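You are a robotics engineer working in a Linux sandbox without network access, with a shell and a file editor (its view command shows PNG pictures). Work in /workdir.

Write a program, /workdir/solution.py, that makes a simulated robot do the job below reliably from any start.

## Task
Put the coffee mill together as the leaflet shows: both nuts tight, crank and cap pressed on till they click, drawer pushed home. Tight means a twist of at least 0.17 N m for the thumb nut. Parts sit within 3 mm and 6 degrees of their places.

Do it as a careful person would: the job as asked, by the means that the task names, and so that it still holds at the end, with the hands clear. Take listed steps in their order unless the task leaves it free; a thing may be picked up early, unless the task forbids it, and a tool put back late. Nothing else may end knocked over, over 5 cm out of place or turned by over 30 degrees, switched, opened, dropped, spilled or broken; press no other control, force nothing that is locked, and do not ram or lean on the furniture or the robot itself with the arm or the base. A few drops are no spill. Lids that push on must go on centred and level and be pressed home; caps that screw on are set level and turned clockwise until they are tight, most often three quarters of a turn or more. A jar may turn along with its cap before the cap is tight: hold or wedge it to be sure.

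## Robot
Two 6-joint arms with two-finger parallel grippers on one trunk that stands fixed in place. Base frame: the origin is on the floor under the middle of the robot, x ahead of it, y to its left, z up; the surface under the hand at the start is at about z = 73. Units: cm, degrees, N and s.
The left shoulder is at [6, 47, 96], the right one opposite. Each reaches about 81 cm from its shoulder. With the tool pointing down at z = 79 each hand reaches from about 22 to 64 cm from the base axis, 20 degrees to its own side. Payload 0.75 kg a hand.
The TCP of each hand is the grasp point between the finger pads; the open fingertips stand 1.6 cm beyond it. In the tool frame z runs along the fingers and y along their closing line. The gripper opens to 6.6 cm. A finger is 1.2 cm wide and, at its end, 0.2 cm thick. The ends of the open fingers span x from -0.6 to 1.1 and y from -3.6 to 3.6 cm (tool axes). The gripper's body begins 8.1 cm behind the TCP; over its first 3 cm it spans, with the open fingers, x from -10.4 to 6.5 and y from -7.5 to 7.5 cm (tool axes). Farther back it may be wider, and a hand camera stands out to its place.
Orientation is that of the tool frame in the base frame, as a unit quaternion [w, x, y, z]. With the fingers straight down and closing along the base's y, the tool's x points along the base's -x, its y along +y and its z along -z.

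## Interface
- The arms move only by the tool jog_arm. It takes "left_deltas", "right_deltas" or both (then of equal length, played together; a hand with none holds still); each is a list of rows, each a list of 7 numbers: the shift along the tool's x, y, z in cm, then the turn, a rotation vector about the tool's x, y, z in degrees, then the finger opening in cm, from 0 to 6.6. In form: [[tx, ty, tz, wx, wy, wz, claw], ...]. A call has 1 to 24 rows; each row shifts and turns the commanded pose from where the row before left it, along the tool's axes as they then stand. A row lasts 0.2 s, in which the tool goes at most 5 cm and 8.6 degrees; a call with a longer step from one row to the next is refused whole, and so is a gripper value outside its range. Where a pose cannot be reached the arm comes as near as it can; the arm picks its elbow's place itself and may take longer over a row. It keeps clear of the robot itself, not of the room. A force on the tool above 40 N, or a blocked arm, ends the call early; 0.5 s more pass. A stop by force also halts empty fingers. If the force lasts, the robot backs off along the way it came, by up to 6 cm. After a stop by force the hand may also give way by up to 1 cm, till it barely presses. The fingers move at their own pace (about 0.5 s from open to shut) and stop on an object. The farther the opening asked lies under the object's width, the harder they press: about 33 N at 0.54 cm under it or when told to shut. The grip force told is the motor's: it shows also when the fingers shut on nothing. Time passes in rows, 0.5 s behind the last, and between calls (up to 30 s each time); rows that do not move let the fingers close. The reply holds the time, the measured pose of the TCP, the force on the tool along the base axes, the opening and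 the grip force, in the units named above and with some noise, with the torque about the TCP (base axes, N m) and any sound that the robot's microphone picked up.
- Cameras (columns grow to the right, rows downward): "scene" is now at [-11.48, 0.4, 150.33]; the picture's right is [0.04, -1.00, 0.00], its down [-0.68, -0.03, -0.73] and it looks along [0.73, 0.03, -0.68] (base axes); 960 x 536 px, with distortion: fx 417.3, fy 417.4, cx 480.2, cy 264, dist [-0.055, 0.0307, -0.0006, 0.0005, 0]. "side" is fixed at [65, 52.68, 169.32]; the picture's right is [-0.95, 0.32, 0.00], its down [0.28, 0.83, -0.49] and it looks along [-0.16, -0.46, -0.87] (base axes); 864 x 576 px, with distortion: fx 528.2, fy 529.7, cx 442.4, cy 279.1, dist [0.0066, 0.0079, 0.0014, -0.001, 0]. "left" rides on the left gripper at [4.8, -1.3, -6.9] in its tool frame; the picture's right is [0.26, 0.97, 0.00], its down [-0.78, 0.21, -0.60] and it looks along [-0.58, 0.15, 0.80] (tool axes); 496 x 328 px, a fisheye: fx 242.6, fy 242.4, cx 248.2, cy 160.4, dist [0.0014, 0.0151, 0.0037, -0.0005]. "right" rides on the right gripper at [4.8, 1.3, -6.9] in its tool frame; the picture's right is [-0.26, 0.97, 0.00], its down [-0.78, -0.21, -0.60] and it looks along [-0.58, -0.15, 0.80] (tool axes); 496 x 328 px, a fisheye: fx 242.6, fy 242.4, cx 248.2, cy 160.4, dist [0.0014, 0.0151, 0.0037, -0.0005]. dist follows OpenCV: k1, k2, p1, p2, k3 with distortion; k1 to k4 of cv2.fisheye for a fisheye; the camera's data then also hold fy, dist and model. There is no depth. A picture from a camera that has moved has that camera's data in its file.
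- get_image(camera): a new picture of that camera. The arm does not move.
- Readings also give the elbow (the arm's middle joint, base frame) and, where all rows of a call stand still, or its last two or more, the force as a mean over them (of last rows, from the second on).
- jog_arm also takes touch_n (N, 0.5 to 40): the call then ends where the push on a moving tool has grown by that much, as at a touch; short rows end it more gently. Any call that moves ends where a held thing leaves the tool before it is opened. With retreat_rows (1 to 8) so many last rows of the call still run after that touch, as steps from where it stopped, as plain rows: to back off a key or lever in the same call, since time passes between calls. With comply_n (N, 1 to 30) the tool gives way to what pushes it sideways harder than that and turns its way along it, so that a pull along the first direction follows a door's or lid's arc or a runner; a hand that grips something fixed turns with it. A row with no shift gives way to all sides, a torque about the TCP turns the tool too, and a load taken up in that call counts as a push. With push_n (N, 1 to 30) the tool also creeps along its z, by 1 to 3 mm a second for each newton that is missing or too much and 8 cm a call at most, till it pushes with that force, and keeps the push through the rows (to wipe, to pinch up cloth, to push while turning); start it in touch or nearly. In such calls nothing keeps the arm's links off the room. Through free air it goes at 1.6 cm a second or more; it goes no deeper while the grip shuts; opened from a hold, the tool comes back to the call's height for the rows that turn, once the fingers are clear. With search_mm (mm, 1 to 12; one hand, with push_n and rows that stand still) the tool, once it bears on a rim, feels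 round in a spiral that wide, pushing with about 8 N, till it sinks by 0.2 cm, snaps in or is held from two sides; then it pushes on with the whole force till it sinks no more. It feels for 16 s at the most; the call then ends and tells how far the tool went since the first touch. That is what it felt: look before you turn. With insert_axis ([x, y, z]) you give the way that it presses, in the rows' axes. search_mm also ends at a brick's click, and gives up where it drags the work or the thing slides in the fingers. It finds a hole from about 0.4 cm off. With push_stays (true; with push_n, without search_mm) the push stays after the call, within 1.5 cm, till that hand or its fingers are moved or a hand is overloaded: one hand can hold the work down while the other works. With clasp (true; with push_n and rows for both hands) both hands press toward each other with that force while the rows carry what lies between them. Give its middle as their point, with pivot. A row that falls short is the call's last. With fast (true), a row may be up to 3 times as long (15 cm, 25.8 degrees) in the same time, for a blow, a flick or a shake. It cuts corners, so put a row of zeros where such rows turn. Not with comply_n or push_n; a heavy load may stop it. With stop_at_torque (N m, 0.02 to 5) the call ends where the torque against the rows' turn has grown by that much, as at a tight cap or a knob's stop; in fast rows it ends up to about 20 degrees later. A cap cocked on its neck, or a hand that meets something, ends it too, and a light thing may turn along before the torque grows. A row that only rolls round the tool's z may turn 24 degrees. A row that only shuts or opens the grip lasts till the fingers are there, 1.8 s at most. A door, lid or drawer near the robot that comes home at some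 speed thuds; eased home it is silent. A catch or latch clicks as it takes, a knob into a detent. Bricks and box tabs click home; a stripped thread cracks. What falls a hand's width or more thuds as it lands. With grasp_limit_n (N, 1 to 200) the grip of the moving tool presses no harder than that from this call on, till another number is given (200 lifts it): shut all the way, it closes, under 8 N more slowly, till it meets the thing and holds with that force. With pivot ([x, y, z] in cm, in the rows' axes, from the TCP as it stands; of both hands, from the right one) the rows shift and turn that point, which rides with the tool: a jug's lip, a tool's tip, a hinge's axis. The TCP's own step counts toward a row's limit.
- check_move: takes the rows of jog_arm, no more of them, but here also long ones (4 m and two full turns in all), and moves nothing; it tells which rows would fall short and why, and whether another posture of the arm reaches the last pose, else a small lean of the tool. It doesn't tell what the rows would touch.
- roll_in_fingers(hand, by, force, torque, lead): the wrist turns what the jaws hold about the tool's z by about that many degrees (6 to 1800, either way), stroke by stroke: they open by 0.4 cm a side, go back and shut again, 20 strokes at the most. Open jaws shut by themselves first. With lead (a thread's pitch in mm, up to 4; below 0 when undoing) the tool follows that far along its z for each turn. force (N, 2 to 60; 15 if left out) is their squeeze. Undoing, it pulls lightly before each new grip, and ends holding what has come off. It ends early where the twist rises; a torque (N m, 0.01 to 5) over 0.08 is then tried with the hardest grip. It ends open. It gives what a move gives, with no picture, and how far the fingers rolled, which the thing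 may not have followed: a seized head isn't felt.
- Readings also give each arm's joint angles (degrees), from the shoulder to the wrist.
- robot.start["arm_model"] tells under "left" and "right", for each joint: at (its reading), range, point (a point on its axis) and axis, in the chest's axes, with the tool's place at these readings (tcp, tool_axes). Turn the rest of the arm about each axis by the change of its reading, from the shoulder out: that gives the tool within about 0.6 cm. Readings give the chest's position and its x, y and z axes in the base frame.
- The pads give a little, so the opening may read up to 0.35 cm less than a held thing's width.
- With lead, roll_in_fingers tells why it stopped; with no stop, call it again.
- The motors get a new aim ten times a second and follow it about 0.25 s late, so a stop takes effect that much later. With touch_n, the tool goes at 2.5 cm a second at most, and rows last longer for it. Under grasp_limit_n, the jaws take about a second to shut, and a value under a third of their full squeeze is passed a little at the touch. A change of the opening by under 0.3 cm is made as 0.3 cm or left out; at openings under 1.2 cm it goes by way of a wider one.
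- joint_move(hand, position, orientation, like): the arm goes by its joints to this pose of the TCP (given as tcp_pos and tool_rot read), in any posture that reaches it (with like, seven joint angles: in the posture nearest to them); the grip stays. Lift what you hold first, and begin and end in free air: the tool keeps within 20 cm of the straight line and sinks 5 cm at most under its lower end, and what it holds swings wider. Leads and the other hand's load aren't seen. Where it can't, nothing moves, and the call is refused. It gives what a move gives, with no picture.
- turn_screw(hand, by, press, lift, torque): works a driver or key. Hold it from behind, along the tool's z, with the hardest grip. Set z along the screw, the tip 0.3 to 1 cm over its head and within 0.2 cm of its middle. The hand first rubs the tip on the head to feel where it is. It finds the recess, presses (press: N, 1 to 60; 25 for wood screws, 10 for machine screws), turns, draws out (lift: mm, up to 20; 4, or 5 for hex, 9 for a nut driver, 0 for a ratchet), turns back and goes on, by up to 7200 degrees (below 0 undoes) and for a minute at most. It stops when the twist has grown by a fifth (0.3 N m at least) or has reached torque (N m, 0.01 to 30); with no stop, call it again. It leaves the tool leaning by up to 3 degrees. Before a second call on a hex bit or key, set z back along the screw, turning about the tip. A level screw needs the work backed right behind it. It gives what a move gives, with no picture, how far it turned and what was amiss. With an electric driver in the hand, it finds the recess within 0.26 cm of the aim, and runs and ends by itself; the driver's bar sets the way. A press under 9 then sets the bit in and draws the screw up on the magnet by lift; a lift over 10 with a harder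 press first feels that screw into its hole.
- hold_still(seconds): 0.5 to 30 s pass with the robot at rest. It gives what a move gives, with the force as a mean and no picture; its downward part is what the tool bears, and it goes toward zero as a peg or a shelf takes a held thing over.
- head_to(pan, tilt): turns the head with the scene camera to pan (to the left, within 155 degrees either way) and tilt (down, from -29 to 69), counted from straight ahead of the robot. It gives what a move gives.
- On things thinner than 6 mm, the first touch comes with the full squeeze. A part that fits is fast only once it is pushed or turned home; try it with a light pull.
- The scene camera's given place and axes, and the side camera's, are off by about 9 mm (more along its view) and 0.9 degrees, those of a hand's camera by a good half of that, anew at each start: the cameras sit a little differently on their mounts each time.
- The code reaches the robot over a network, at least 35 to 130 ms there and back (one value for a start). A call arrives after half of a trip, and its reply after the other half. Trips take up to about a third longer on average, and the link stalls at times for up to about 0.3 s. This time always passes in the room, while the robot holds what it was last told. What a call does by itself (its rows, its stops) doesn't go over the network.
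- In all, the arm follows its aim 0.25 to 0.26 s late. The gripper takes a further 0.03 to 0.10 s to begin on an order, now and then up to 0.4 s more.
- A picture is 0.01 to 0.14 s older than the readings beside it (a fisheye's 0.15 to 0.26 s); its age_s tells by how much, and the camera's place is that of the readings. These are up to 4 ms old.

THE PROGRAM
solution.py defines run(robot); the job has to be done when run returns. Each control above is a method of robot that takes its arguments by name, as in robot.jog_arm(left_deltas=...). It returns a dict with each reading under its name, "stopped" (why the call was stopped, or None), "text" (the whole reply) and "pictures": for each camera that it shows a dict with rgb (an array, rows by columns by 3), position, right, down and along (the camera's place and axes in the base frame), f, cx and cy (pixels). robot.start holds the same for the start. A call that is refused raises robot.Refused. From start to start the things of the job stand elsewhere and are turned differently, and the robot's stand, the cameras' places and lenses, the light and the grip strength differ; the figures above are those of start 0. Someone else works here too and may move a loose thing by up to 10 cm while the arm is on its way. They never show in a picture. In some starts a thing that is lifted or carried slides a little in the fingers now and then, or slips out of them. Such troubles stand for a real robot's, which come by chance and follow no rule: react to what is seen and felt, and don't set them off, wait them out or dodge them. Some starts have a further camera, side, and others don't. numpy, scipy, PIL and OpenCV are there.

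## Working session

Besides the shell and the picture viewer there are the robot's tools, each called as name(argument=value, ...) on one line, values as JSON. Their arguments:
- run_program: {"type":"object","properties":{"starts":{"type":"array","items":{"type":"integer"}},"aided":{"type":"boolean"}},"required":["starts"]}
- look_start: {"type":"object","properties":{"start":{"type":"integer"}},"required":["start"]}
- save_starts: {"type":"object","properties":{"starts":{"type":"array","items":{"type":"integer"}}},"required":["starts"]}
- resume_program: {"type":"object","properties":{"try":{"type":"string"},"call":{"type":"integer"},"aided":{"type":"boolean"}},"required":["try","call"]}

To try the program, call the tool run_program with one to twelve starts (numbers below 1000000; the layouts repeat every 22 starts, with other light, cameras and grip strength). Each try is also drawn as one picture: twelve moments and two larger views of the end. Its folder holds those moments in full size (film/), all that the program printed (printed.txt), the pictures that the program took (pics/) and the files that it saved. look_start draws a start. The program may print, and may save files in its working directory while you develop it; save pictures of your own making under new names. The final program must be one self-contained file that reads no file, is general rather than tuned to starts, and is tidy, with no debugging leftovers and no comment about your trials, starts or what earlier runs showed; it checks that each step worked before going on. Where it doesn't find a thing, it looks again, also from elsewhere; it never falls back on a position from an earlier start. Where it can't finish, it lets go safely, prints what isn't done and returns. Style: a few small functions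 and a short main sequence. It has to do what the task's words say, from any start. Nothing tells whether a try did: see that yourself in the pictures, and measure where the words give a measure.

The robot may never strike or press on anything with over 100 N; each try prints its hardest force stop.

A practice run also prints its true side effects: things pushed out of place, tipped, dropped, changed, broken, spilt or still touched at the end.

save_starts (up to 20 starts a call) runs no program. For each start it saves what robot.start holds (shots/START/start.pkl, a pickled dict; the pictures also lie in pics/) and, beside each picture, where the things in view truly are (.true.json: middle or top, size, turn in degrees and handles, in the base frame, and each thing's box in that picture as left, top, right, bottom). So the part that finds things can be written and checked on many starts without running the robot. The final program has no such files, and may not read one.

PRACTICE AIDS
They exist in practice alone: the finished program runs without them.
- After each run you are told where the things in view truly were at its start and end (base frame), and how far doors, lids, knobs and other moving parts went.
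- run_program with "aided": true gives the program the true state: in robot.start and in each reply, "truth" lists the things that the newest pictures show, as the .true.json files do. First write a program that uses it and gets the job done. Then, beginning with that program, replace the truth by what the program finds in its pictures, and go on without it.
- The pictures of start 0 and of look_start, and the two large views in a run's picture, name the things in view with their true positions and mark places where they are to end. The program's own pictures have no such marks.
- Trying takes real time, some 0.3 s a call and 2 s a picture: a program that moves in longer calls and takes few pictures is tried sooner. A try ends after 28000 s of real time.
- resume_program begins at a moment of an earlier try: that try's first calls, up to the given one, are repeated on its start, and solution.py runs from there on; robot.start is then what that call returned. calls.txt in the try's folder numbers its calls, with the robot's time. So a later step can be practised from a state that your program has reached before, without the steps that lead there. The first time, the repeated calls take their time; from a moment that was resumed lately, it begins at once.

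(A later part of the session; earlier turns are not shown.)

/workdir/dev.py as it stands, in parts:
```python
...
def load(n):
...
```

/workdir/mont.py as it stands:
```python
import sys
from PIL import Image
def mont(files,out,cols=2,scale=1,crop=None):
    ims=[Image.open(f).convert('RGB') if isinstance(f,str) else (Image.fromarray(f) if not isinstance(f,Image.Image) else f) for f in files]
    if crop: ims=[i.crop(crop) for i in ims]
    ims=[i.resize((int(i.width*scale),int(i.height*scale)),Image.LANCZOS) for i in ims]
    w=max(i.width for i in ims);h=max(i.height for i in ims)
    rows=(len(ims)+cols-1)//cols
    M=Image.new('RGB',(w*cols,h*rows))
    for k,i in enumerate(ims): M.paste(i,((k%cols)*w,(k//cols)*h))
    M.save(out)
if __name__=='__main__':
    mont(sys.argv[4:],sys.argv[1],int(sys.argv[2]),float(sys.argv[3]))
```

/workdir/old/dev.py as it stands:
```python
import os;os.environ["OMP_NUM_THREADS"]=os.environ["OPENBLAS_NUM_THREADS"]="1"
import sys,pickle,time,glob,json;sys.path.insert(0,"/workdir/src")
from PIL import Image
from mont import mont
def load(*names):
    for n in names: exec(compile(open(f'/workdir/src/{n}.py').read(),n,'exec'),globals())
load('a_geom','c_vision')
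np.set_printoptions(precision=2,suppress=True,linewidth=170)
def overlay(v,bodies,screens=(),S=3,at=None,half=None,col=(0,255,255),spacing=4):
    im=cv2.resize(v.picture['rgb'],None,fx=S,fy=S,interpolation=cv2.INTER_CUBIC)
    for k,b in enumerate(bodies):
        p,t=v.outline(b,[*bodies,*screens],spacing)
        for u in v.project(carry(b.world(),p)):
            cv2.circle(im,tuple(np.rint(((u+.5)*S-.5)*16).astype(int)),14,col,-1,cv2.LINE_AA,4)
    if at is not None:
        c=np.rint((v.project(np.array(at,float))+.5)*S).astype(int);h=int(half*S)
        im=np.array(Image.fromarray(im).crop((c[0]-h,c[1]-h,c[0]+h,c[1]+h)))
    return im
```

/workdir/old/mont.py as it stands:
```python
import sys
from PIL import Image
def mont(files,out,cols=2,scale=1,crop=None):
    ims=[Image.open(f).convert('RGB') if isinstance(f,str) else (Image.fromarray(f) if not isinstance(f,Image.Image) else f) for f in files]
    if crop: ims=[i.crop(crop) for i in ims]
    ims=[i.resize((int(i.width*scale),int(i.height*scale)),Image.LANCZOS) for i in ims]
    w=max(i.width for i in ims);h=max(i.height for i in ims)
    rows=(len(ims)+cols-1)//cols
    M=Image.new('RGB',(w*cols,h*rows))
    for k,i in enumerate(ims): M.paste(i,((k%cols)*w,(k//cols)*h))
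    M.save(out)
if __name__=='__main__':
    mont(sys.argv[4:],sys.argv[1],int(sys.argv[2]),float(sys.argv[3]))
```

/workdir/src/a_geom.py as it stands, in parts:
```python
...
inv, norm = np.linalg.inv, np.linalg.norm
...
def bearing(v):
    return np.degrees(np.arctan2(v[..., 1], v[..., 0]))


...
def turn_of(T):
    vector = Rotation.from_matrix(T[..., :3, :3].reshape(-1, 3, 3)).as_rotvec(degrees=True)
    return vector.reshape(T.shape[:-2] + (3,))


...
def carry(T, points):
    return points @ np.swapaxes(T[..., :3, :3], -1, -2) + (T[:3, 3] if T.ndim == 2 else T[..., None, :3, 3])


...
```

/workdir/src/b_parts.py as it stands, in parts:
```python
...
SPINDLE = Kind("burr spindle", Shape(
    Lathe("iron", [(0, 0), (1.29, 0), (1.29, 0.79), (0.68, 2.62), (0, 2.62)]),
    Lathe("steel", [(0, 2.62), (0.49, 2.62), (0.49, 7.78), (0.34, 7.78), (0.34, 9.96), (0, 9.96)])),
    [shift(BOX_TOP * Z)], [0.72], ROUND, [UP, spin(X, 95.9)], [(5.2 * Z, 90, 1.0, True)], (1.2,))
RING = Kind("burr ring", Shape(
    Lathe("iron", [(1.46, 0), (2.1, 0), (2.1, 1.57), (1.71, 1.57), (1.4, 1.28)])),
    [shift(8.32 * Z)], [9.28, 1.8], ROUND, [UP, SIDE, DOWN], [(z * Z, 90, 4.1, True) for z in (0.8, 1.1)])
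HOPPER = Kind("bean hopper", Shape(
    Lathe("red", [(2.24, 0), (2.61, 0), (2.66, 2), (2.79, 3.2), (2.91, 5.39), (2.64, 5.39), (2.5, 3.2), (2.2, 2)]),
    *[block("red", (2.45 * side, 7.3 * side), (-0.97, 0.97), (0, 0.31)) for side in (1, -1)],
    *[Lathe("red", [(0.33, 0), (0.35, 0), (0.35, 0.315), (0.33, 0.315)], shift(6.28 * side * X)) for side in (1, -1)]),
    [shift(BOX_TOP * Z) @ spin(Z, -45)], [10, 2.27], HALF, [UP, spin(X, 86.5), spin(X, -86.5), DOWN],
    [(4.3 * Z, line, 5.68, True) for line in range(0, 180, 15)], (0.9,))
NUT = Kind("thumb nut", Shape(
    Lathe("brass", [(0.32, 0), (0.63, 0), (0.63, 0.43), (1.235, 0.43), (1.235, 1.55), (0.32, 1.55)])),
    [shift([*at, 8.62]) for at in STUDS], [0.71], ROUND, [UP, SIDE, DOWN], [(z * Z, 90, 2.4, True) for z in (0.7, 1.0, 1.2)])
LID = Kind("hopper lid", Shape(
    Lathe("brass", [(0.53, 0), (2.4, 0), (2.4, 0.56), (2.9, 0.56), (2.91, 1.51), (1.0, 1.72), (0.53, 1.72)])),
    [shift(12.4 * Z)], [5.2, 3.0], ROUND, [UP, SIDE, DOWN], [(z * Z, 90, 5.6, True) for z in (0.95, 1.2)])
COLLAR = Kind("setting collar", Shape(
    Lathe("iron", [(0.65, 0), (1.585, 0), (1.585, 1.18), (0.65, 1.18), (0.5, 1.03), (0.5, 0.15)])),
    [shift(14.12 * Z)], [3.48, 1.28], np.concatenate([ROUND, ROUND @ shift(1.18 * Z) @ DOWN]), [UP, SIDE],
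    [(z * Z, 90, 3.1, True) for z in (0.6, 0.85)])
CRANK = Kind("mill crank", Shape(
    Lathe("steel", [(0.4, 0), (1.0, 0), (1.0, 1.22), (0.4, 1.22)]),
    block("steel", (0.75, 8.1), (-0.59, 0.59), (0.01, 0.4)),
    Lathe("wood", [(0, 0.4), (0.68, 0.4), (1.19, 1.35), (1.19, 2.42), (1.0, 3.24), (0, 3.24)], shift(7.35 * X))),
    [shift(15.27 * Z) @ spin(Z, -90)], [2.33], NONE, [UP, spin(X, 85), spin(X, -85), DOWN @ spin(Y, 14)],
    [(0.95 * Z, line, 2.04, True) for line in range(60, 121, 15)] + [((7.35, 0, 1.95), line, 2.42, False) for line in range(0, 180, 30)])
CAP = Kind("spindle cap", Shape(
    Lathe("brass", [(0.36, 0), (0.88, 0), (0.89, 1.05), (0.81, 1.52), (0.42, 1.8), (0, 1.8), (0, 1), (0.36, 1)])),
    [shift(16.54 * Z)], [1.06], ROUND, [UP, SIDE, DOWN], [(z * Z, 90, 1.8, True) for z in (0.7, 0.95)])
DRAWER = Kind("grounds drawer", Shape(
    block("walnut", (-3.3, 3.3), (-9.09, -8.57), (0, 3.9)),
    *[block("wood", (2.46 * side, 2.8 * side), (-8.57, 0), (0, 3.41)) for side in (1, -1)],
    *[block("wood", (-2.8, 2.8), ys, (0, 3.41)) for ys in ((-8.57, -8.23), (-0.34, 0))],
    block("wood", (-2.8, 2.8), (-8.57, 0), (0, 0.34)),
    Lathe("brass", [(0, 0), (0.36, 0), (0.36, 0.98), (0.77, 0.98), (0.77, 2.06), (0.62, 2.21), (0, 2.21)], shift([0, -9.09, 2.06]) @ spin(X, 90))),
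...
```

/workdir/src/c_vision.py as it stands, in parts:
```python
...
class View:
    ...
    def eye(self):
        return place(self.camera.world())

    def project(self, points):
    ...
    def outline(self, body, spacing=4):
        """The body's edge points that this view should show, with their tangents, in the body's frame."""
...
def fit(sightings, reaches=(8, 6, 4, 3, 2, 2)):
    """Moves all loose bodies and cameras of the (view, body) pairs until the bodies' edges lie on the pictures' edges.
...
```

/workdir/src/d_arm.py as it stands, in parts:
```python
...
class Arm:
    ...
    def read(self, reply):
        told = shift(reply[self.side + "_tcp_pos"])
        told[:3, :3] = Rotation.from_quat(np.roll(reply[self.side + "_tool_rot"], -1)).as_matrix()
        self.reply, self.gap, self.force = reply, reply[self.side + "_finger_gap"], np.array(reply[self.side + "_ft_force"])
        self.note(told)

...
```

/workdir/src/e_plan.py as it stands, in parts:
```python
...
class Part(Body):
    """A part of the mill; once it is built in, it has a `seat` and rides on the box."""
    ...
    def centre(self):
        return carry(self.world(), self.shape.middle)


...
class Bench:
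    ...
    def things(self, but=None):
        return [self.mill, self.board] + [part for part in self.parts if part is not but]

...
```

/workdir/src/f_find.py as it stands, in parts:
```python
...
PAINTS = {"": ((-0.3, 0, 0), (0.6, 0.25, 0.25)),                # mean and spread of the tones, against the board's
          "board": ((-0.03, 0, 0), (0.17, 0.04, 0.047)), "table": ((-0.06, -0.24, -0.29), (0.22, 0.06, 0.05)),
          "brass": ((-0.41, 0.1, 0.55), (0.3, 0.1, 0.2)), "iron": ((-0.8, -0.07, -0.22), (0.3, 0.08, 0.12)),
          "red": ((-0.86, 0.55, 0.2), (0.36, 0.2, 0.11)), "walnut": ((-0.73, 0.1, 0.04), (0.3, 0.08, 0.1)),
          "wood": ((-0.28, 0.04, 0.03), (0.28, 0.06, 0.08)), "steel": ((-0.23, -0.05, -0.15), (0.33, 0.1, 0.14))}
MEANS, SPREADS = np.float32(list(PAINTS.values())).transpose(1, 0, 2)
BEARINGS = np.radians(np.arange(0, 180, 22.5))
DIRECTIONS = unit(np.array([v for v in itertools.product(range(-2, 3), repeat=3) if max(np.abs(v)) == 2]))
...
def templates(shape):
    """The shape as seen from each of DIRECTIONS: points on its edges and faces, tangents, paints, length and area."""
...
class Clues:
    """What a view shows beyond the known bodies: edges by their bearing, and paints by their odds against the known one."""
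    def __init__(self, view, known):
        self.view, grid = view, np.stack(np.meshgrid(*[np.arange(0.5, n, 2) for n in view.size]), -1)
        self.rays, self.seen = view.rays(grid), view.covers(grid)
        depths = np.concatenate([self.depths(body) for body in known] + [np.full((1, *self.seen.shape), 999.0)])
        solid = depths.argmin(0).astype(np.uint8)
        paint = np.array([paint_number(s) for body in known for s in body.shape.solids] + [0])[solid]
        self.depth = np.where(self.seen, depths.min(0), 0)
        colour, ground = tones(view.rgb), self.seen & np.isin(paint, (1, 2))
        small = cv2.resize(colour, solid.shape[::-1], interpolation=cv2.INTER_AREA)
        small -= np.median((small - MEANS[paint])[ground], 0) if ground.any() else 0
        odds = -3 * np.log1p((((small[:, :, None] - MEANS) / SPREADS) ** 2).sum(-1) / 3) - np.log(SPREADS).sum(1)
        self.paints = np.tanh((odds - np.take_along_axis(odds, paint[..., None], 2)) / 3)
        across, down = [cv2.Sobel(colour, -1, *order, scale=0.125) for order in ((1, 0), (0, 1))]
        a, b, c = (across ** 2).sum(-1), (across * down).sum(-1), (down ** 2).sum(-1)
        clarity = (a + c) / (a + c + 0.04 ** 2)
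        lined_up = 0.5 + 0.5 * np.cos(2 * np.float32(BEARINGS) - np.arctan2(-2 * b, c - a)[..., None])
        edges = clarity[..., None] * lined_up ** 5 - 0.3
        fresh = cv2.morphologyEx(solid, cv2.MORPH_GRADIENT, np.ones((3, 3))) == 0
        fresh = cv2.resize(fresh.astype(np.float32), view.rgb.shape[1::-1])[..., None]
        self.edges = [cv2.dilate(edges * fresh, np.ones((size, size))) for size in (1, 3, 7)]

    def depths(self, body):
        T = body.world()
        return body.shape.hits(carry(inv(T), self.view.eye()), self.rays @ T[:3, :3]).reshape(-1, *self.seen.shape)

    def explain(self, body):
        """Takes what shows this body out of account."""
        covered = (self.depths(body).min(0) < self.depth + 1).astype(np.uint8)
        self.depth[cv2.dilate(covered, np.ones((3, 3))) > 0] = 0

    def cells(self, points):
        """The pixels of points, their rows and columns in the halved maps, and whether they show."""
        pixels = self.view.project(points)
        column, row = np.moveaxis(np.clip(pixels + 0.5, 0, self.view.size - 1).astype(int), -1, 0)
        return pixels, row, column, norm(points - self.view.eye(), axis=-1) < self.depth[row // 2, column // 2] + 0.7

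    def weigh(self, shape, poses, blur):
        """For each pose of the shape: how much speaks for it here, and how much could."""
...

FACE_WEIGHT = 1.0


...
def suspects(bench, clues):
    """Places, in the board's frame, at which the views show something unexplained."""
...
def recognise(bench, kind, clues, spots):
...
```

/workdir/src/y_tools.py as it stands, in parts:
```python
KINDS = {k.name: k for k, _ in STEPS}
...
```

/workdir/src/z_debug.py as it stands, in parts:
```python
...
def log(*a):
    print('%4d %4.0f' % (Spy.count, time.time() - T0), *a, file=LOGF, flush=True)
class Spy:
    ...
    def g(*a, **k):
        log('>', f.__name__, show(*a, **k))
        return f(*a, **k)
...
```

View /tmp/cl.png

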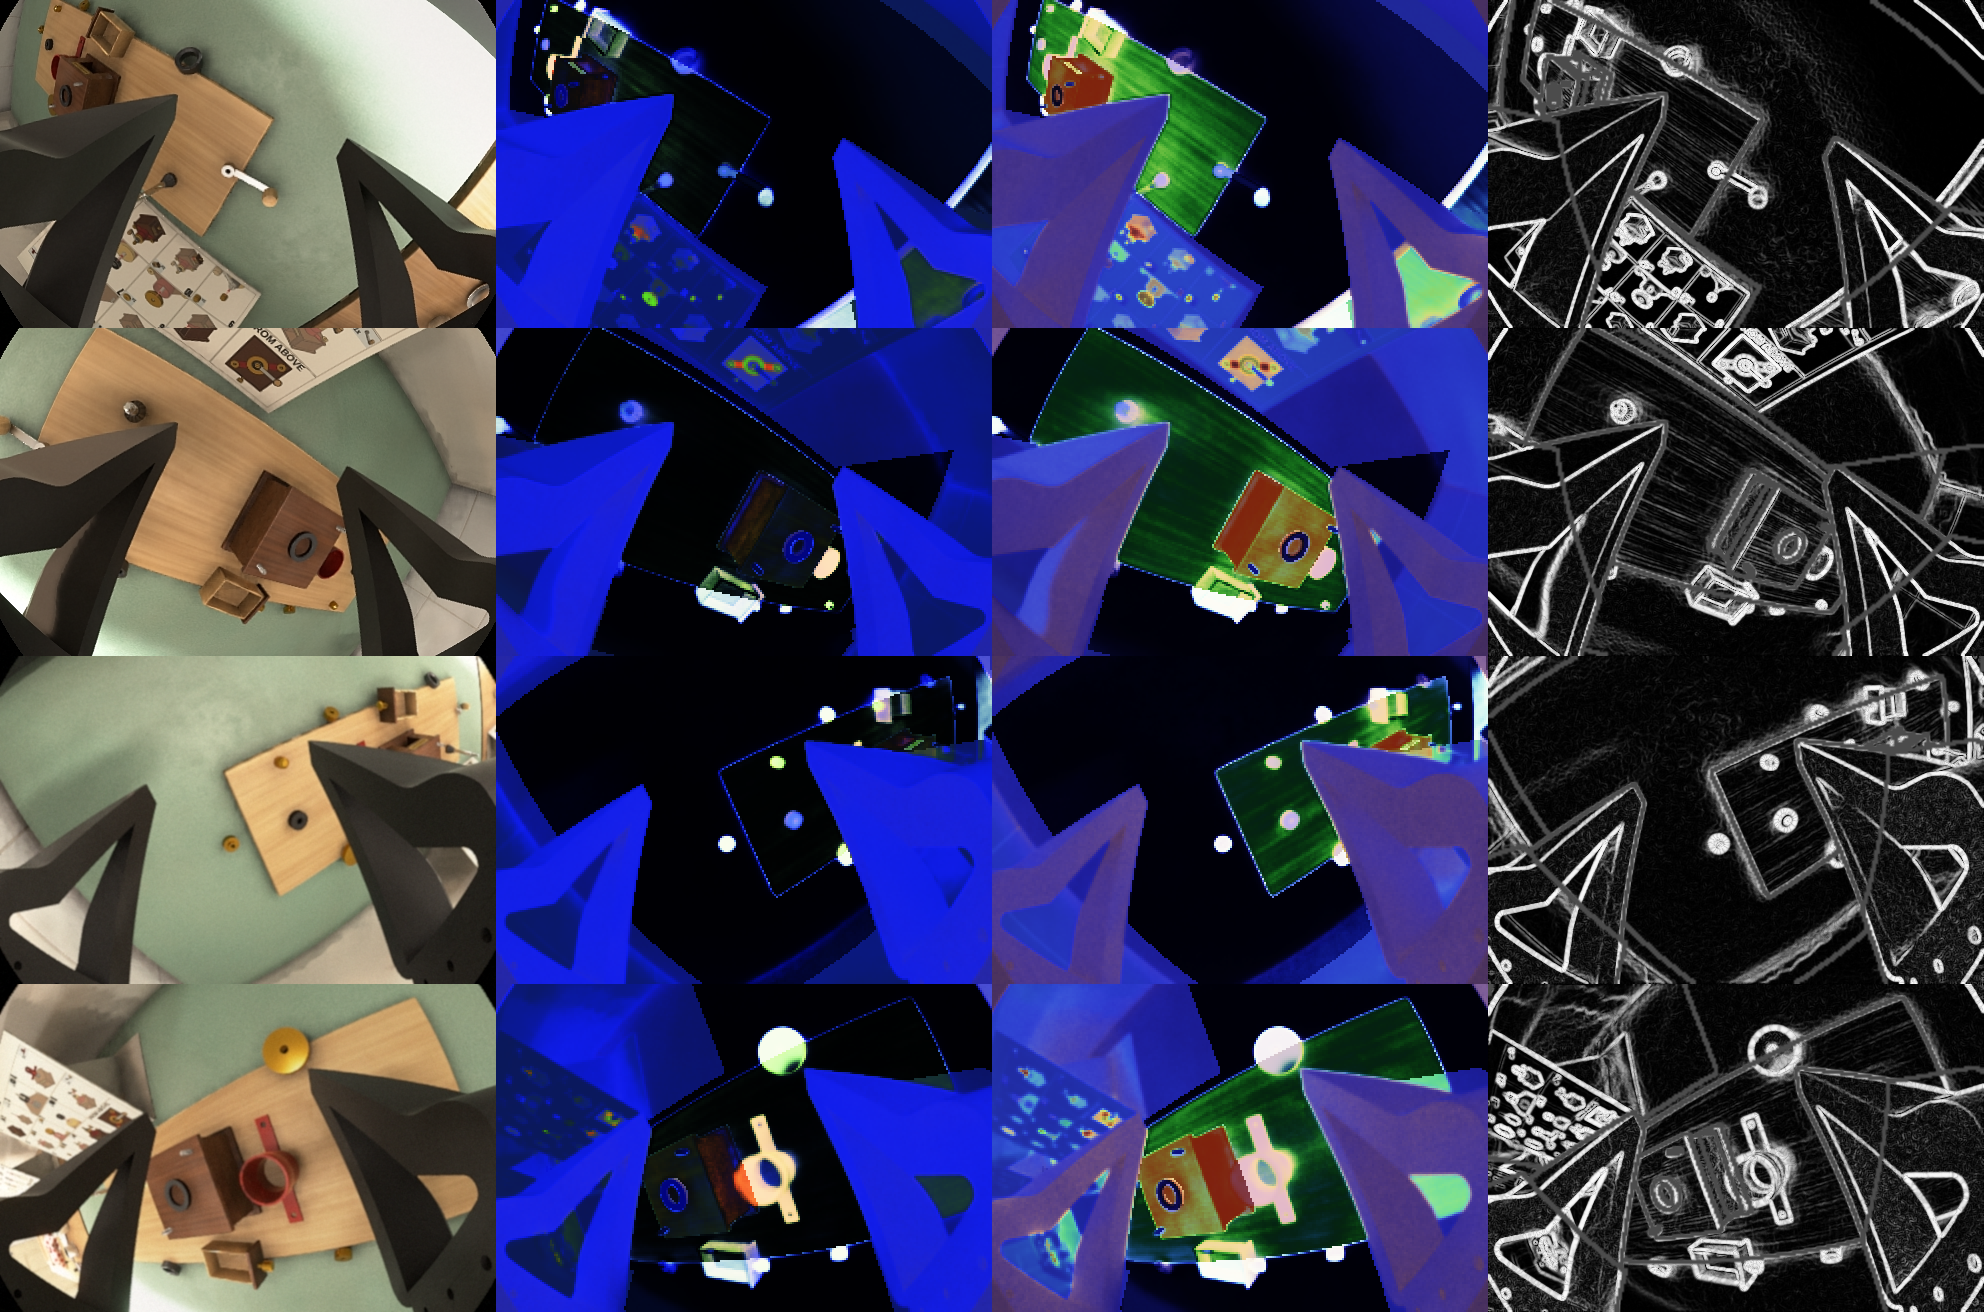

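View /tmp/map.png

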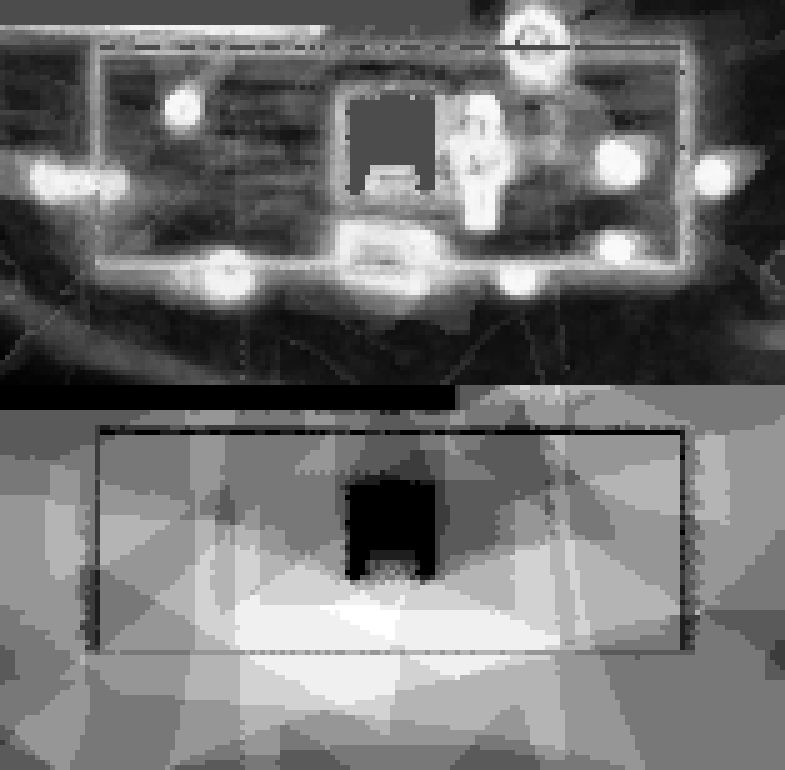

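```bash
cd /workdir; rm -f .gitignore; mkdir -p bak; cp -r src bak/src_1900; python3 - <<'E'
p='src/f_find.py';s=open(p).read()
old=s[s.index('        odds = -3'):s.index('    def depths(self')]
new='''        fresh = (cv2.morphologyEx(solid, cv2.MORPH_GRADIENT, np.ones((3, 3))) == 0).astype(np.float32)
        odds = -3 * np.log1p((((small[:, :, None] - MEANS) / SPREADS) ** 2).sum(-1) / 3) - np.log(SPREADS).sum(1)
        rival = np.maximum(np.take_along_axis(odds, paint[..., None], 2), odds.max(2, keepdims=True) - 3)
        self.paints = np.tanh((odds - rival) / 2) * (0.3 + 0.7 * fresh[..., None])
        across, down = [cv2.Sobel(colour, -1, *order, scale=0.125) for order in ((1, 0), (0, 1))]
        a, b, c = (across ** 2).sum(-1), (across * down).sum(-1), (down ** 2).sum(-1)
        clarity = (a + c) / (0.5 * (a + c + cv2.dilate(a + c, np.ones((3, 3)))) + 0.05 ** 2)
        lined_up = 0.5 + 0.5 * np.cos(2 * np.float32(BEARINGS) - np.arctan2(-2 * b, c - a)[..., None])
        fresh = cv2.resize(fresh, view.rgb.shape[1::-1])[..., None]
        edges = clarity[..., None] * lined_up ** 5 * fresh
        self.edges = [cv2.dilate(edges, np.ones((size, size))) - 0.3 * fresh for size in (1, 3, 5)]

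'''
s=s.replace(old,new);open(p,'w').write(s)
E
cat > t_f2.py <<'E'
from dev import *
ORDER=[HOPPER,DRAWER,LID,CRANK,SPINDLE,RING,COLLAR,NUT,NUT,CAP]
def perr(k,T,G):
    c=norm(carry(T,k.shape.middle)-carry(G,k.shape.middle));a=norm(turn_of(T@k.turns@inv(G)),axis=-1).min()
    return c,a
def one(n):
    b,V=load(n);G=pickle.load(open(f'data/gt{n}.pkl','rb'))
    idx=[i for i,v in enumerate(V) if v.tag in('over','scene')];t=time.time()
    C=[Clues(V[i],V[i].screens+b.furniture) for i in idx];out=[]
    for k in ORDER:
        sp,vo,cn=suspects(b,C);sp=sp[vo>0.3]
        T,s,m=recognise(b,k,C,sp);p=Part(k,T)
        for c in C:c.explain(p)
        e=min(perr(k,T,g['pose']) for g in G if g['name']==k.name and set(g['idx'])&set(idx))
        out.append('%s %3.0f%%/%3.0f %s'%(k.name.split()[1][:3],100*s/m,m,('  ok    ' if e[0]<.6 and e[1]<15 else '%4.1f/%3.0f'%e)))
    return '%2d %2.0fs '%(n,time.time()-t)+'|'.join(out)
if __name__=='__main__':
    t=time.time();[templates(k.shape) for k in ORDER];print('templates',time.time()-t)
    from multiprocessing import Pool
    with Pool(2) as P:
        for r in P.imap(one,[int(a) for a in sys.argv[1:]] or range(22)): print(r,flush=True)
E
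python3 t_f2.py 0 1 2 3 8 13
```

```text
templates 2.4451711177825928
 0 19s hop  51%/523   ok    |dra  28%/957   ok    |lid  59%/129   ok    |cra   5%/136 22.1/129|spi  28%/155   ok    |rin  28%/245   ok    |col  51%/ 73   ok    |nut  59%/ 87   ok    |nut  57%/ 79   ok    |cap  32%/ 49  0.4/172
 1 23s hop  50%/623   ok    |dra  29%/1041   ok    |lid  25%/191   ok    |cra  12%/179 15.6/160|spi  14%/144   ok    |rin  33%/207   ok    |col  32%/100   ok    |nut  50%/ 59   ok    |nut  29%/ 70   ok    |cap  39%/ 42   ok    
 2 19s hop  47%/459   ok    |dra  25%/925   ok    |lid  55%/226   ok    |cra   9%/153 21.5/167|spi   9%/142 42.4/ 97|rin  32%/267   ok    |col  -3%/ 98 52.6/ 90|nut  46%/ 82   ok    |nut  40%/ 79   ok    |cap  44%/ 52   ok    
 3 21s hop  53%/505   ok    |dra  26%/928   ok    |lid  46%/134   ok    |cra  18%/237 31.7/ 34|spi  25%/170   ok    |rin  30%/296   ok    |col  28%/165   ok    |nut  50%/103   ok    |nut  57%/ 52   ok    |cap  55%/ 49   ok    
 8 22s hop  52%/527   ok    |dra  27%/1207   ok    |lid  52%/193   ok    |cra  17%/161 26.6/ 97|spi  25%/114   ok    |rin  19%/257   ok    |col  42%/127   ok    |nut  28%/106   ok    |nut  25%/ 92   ok    |cap  39%/ 58   ok    
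13 21s hop  38%/609   ok    |dra  23%/743   ok    |lid  54%/208   ok    |cra  15%/179 11.2/178|spi  18%/161   ok    |rin  39%/271   ok    |col  27%/143   ok    |nut  17%/147  0.1/172|nut  34%/ 59   ok    |cap  37%/ 50   ok    
```

```bash
cd /workdir; python3 - <<'E'
s=open('t_f2.py').read()
s=s.replace("ORDER=[HOPPER,DRAWER,LID,CRANK,SPINDLE,RING,COLLAR,NUT,NUT,CAP]","ORDER=[HOPPER,DRAWER,LID,RING,NUT,NUT,CAP,COLLAR,SPINDLE,CRANK]")
s=s.replace("        for c in C:c.explain(p)\n","        gs=[g['pose'] for g in G if g['name']==k.name and set(g['idx'])&set(idx)];a=sum(c.weigh(k.shape,np.array(gs),0) for c in C);gt=(a[0]/(a[1]+1)).max()\n        for c in C:c.explain(p)\n")
s=s.replace("'%s %3.0f%%/%3.0f %s'%(k.name.split()[1][:3],100*s/m,m,","'%s %2.0f/%2.0f %s'%(k.name.split()[1][:2],100*s/m,100*gt,").replace("'  ok    '","''").replace("'%4.1f/%3.0f'","'X%.1f/%.0f'")
open('t_f2.py','w').write(s)
E
python3 t_f2.py
```

```text
templates 2.2325832843780518
 0 20s ho 51/51 |dr 28/25 |li 59/47 |ri 25/26 |nu 59/55 |nu 55/50 |ca 35/24 X0.2/175|co 52/44 |sp 28/24 |cr  9/-0 X25.2/65
 1 21s ho 50/48 |dr 29/27 |li 25/20 |ri 33/26 |nu 50/40 |nu 29/25 |ca 38/30 |co 30/24 |sp 17/ 9 |cr 12/-14 X36.5/158
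 2 19s ho 47/41 |dr 25/29 |li 55/37 |ri 32/34 |nu 46/45 |nu 39/37 |ca 43/33 |co 31/27 |sp 13/ 9 |cr -7/-9 
 3 22s ho 53/49 |dr 26/27 |li 46/43 |ri 29/27 |nu 50/50 |nu 56/50 |ca 56/50 |co 29/26 |sp 25/19 |cr 15/ 7 X30.2/33
 4 23s ho 49/42 |dr 31/30 |li 49/42 |ri 40/39 |nu 41/40 |nu 46/40 |ca 41/33 |co 33/28 |sp 21/16 |cr 11/-9 X17.7/76
 5 22s ho 41/39 |dr 22/22 |li 54/49 |ri 21/16 |nu 49/41 |nu 50/33 |ca 21/11 |co 38/23 |sp 27/22 |cr 16/-1 X19.3/173
 6 22s ho 44/47 |dr 15/12 |li 52/39 |ri 34/30 |nu 33/31 |nu 29/29 |ca 41/36 |co 28/25 |sp 17/10 |cr 20/15 
 7 22s ho 47/43 |dr 18/15 |li 24/16 |ri 36/29 |nu 25/25 |nu 31/25 |ca 38/35 |co 43/31 |sp 14/ 7 |cr 10/ 5 
 8 24s ho 52/49 |dr 27/27 |li 52/52 |ri 19/14 |nu 31/28 |nu 23/22 |ca 38/33 |co 43/32 |sp 24/17 |cr 23/15 X26.1/93
 9 25s ho 50/46 |dr 18/18 |li 42/31 |ri 38/33 |nu 41/38 |nu  9/14 X0.2/166|ca 45/40 |co 36/25 |sp 26/23 |cr 19/ 2 X17.5/145
10 21s ho 31/37 |dr 31/27 |li 52/43 |ri 46/36 |nu 34/32 |nu 20/19 |ca 36/30 |co 31/23 |sp 26/20 |cr 21/-1 X17.4/171
11 23s ho 53/48 |dr 24/24 |li 51/36 |ri 30/23 |nu 55/45 |nu 48/39 |ca 50/39 |co 31/25 |sp  4/-4 |cr  7/ 4 
12 22s ho 46/40 |dr 27/24 |li 56/47 |ri 42/33 |nu 45/38 |nu 41/38 |ca 37/27 |co 34/28 |sp  6/-5 |cr  7/-3 X18.4/137
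13 23s ho 38/35 |dr 23/22 |li 54/48 |ri 38/28 |nu 27/32 |nu 34/32 |ca 37/31 |co 25/24 |sp 18/17 |cr 16/-7 X11.3/179
14 22s ho 45/41 |dr 21/24 |li 40/30 |ri 45/35 |nu 45/36 |nu  1/17 X6.5/180|ca 20/ 0 X29.5/179|co 35/28 |sp 20/10 |cr 21/ 2 X19.3/151
15 24s ho 54/52 |dr 28/26 |li 28/23 |ri 41/35 |nu 49/47 |nu 27/21 |ca 47/41 |co 39/34 |sp 14/ 7 |cr -3/-7 
16 23s ho 47/41 |dr 23/24 |li 56/48 |ri 37/34 |nu 30/25 |nu 23/15 |ca 19/11 |co 40/36 |sp 19/13 |cr 18/ 4 X17.6/170
17 22s ho 41/42 |dr 24/20 |li 52/45 |ri 41/33 |nu 47/44 |nu 43/39 |ca 47/37 |co 39/23 |sp 22/16 |cr -1/-2 
18 22s ho 52/49 |dr 22/23 |li 67/55 |ri 43/33 |nu 55/51 |nu 48/38 |ca 25/17 |co 36/32 |sp 20/18 |cr 20/-4 X34.7/34
19 22s ho 53/50 |dr 18/19 |li 53/50 |ri 36/35 |nu 52/50 |nu 25/17 |ca 52/46 |co 37/32 |sp 29/23 |cr 19/-11 X19.1/109
20 20s ho 49/40 |dr 13/11 |li 66/59 |ri 34/26 |nu 27/23 |nu 29/23 |ca 39/23 |co 47/34 |sp 10/-1 |cr  8/ 3 
21 21s ho 51/46 |dr 20/17 |li 52/54 |ri 44/41 |nu 50/51 |nu 22/24 |ca 33/30 |co 19/12 |sp 19/17 |cr 12/12 
```

```bash
cd /workdir; cat > t_f3.py <<'E'
from dev import *
rows=[]
name=sys.argv[1]
for n in map(int,sys.argv[2:]):
    b,V=load(n);G=pickle.load(open(f'data/gt{n}.pkl','rb'));k=KINDS[name]
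    idx=[i for i,v in enumerate(V) if v.tag in('over','scene')]
    T=[g['pose'] for g in G if g['name']==k.name and set(g['idx'])&set(idx)][0];p=Part(k,T)
    vs=sorted([V[i] for i in idx],key=lambda v:-len(v.outline(p)[0]))[:3];r=[]
    for v in vs:
        c=Clues(v,v.screens+b.furniture);S=4;half=40
        im=overlay(v,[],S,p.centre(),half);ov=im.copy()
        which=((T[:3,:3].T@(v.eye()-p.centre()))@DIRECTIONS.T).argmax();pts,paints,L,A=[x[which] for x in templates(k.shape)]
        px,row,col,shown=c.cells(carry(T,pts));E=EDGE_POINTS;sl=np.rint(bearing(px[E:2*E]-px[:E])/22.5).astype(int)%8
        e=c.edges[1][row[:E],col[:E],sl];f=c.paints[row[2*E:]//2,col[2*E:]//2,paints];o=np.rint((v.project(p.centre())+.5)*S)-half*S
        for u,val,rad in [(px[i],e[i]/.5,2) for i in range(E)]+[(px[2*E+i],f[i],3) for i in range(len(f))]:
            cv2.circle(ov,tuple(((u+.5)*S-o).astype(int).tolist()),rad,(int(255*min(1,max(0,-val))),int(255*min(1,max(0,val))),0 if rad==2 else 160),-1)
        cv2.putText(ov,'%d e%.2f f%.2f L%.0f A%.0f'%(n,e.mean(),f.mean(),L,A),(3,14),0,.5,(0,0,255),1);r+=[im,ov]
    rows.append(np.concatenate(r,1))
Image.fromarray(np.concatenate(rows)).save('/tmp/cl.png')
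E
python3 t_f3.py "mill crank" 0 1 4 13 19
```

```text
(no output)
```

View /tmp/cl.png

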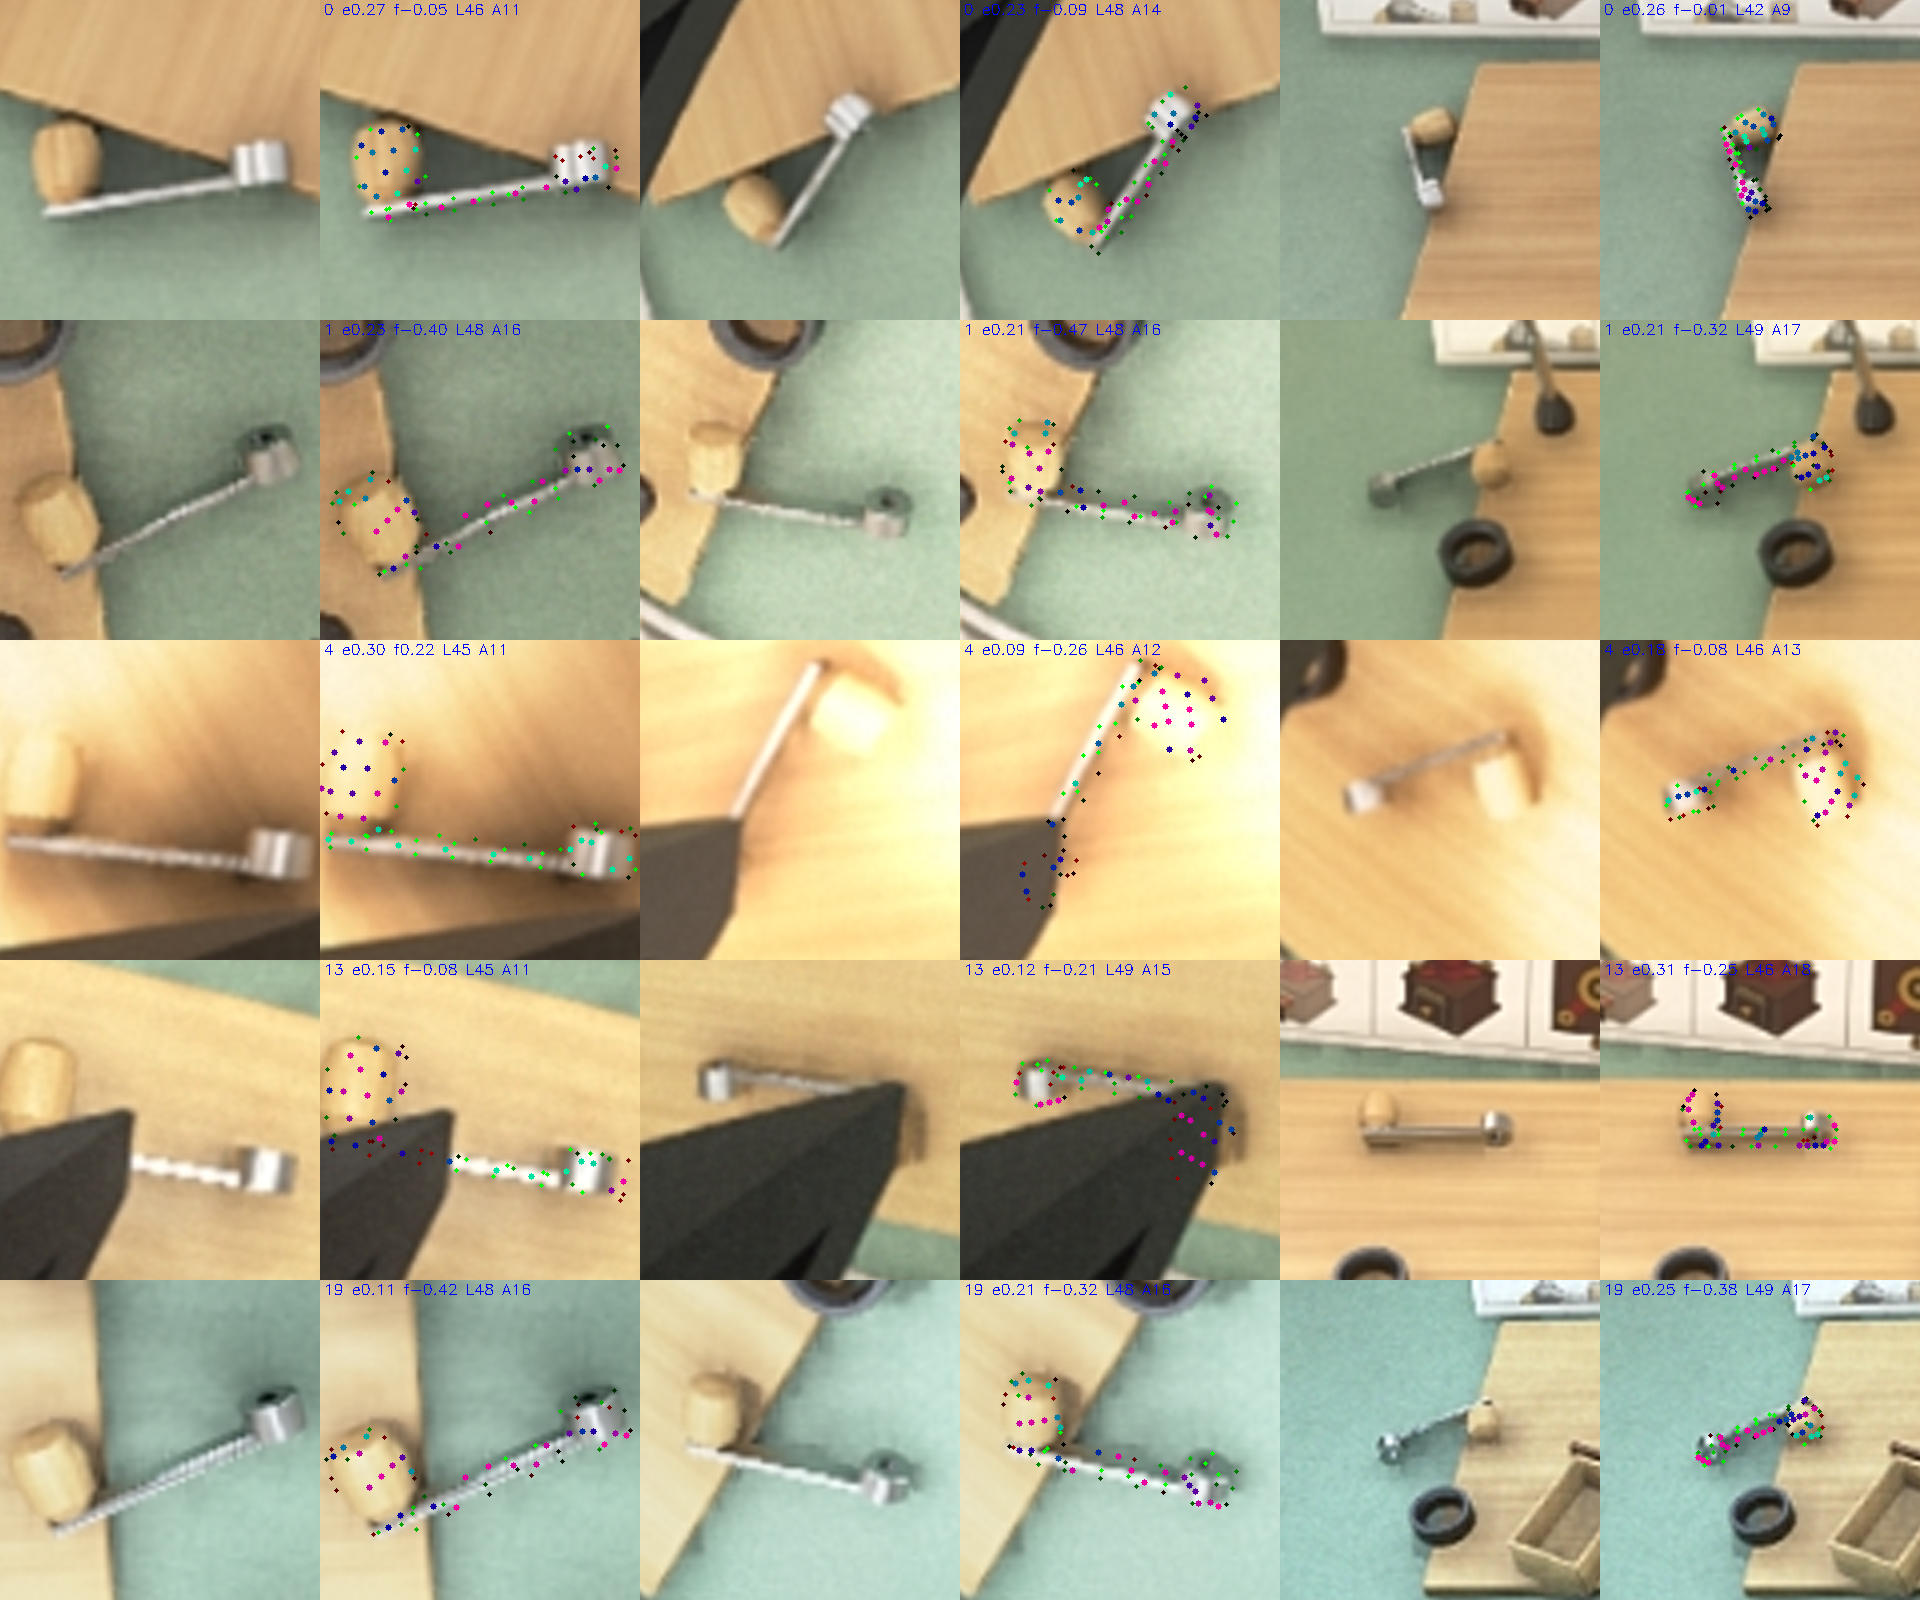

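```bash
cd /workdir; python3 - <<'E'
p='src/f_find.py';s=open(p).read()
s=s.replace("np.ones((3, 3))) == 0).astype(np.float32)","np.ones((3, 3))) == 0) * np.float32(ground)")
s=s.replace("self.paints = np.tanh((odds - rival) / 2) * (0.3","self.paints = np.maximum(np.tanh((odds - rival) / 2), MIMICRY) * (0.3")
s=s.replace("BEARINGS =","MIMICRY = np.float32([-0.15 if paint in (\"wood\", \"steel\") else -1 for paint in PAINTS])    # these may look like the ground\nBEARINGS =")
s=s.replace("+ 0.05 ** 2)","+ EDGE ** 2)").replace("FACE_WEIGHT = 1.0","FACE_WEIGHT = 1.0\nEDGE = 0.035")
open(p,'w').write(s)
s=open('t_f2.py').read()
s=s.replace("    C=[Clues","    for i in idx[1:]: fit([(V[i],x) for x in b.things()],(4,3,2))\n    C=[Clues").replace("vo>0.3","vo>0.35")
s=s.replace("'X%.1f/%.0f'%e","'X%.1f/%.0f%s'%(*e,carry(inv(b.board.pose),p.centre()).round(0) if e[0]>2 else '')")
open('t_f2.py','w').write(s)
E
python3 t_f2.py
```

```text
templates 2.3321051597595215
 0 19s ho 47/50 |dr 31/31 |li 61/50 |ri 30/29 X0.0/177|nu 64/60 |nu 59/53 |ca 36/27 X0.3/174|co 57/46 |sp 25/21 |cr 10/15 X0.8/30
 1 22s ho 54/47 |dr 35/35 |li 31/25 |ri 38/21 |nu 55/39 |nu 33/23 |ca 48/29 |co 39/20 |sp 18/14 |cr 23/ 3 X27.9/89[-18.  18.   0.]
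 2 18s ho 53/43 |dr 31/33 |li 59/42 |ri 53/35 |nu 59/46 |nu 50/35 |ca 55/39 |co 43/34 |sp 16/ 9 |cr 16/ 3 
 3 20s ho 53/49 |dr 34/31 |li 43/41 |ri 32/29 |nu 57/47 |nu 60/45 |ca 60/48 |co 32/25 |sp 21/15 |cr 13/11 
 4 21s ho 55/44 |dr 34/33 |li 52/46 |ri 45/42 |nu 48/42 |nu 50/42 |ca 51/39 |co 42/30 |sp 23/19 |cr  8/ 5 
 5 20s ho 40/42 |dr 28/27 |li 57/46 |ri 27/22 |nu 59/51 |nu 53/33 |ca 24/14 |co 39/25 |sp 33/25 |cr 14/13 
 6 22s ho 52/47 |dr 25/24 |li 55/39 |ri 39/33 |nu 43/40 |nu 39/30 |ca 49/42 |co 32/29 |sp 21/13 |cr 30/28 
 7 22s ho 50/42 |dr 26/22 |li 22/21 |ri 42/35 |nu 28/24 |nu 34/24 |ca 38/28 |co 44/23 |sp 24/18 |cr 17/13 
 8 22s ho 49/49 |dr 34/33 |li 52/53 |ri 21/13 |nu 29/27 |nu 32/27 |ca 47/40 |co 47/36 |sp 30/27 |cr 16/24 
 9 22s ho 50/48 |dr 24/24 |li 43/31 |ri 43/39 |nu 24/37 X0.4/179|nu 11/18 X0.3/168|ca 46/30 |co 37/21 |sp 23/19 |cr  9/11 
10 19s ho 45/41 |dr 35/33 |li 55/41 |ri 50/42 |nu 44/41 |nu  9/21 X0.2/139|ca 45/39 |co 33/21 |sp 33/26 |cr 15/12 
11 21s ho 50/46 |dr 30/32 |li 55/41 |ri 32/26 |nu 57/43 |nu 55/40 |ca 55/37 |co 37/31 |sp 17/ 6 |cr 13/13 
12 18s ho 57/48 |dr 32/31 |li 59/52 |ri 50/39 |nu 52/50 |nu 50/50 |ca 43/36 |co 43/37 |sp 22/13 |cr 13/ 8 
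13 18s ho 42/40 |dr 29/30 |li 57/49 |ri 46/32 |nu 33/33 |nu 37/33 |ca 41/39 |co 28/28 |sp 25/21 |cr  8/ 5 
14 18s ho 51/48 |dr 28/26 |li 42/34 |ri 51/48 |nu 51/43 |nu  0/22 X6.6/180[ -9. -12.   1.]|ca 21/-3 X29.7/179[ 10. -35.   1.]|co 38/30 |sp 26/13 |cr 13/ 9 
15 21s ho 56/49 |dr 31/30 |li 29/24 |ri 46/38 |nu 56/54 |nu 32/24 |ca 51/48 |co 39/33 |sp 23/18 |cr  8/ 9 
16 21s ho 52/42 |dr 29/30 |li 60/55 |ri 43/37 |nu 30/31 |nu 35/31 |ca 25/18 |co 47/32 |sp 28/20 |cr 16/15 
17 20s ho 51/48 |dr 29/27 |li 58/50 |ri 49/35 |nu 58/55 |nu 56/52 |ca 47/39 |co 43/28 |sp 24/13 |cr 10/ 6 
18 21s ho 58/53 |dr 30/28 |li 71/62 |ri 49/38 |nu 60/56 |nu 52/46 |ca 26/22 |co 45/35 |sp 24/15 |cr 15/11 
19 20s ho 55/50 |dr 24/22 |li 57/49 |ri 37/35 |nu 56/54 |nu 26/15 |ca 51/48 |co 39/33 |sp 26/23 |cr -2/ 7 X0.8/8
20 20s ho 58/49 |dr 20/19 |li 64/59 |ri 37/30 |nu 37/32 |nu 33/23 |ca 41/23 |co 51/45 |sp 17/ 3 |cr 15/13 
21 21s ho 53/48 |dr 25/22 |li 56/54 |ri 51/46 |nu 58/49 |nu 20/23 X0.4/180|ca 40/36 |co 19/13 |sp 26/24 |cr 20/18 
```

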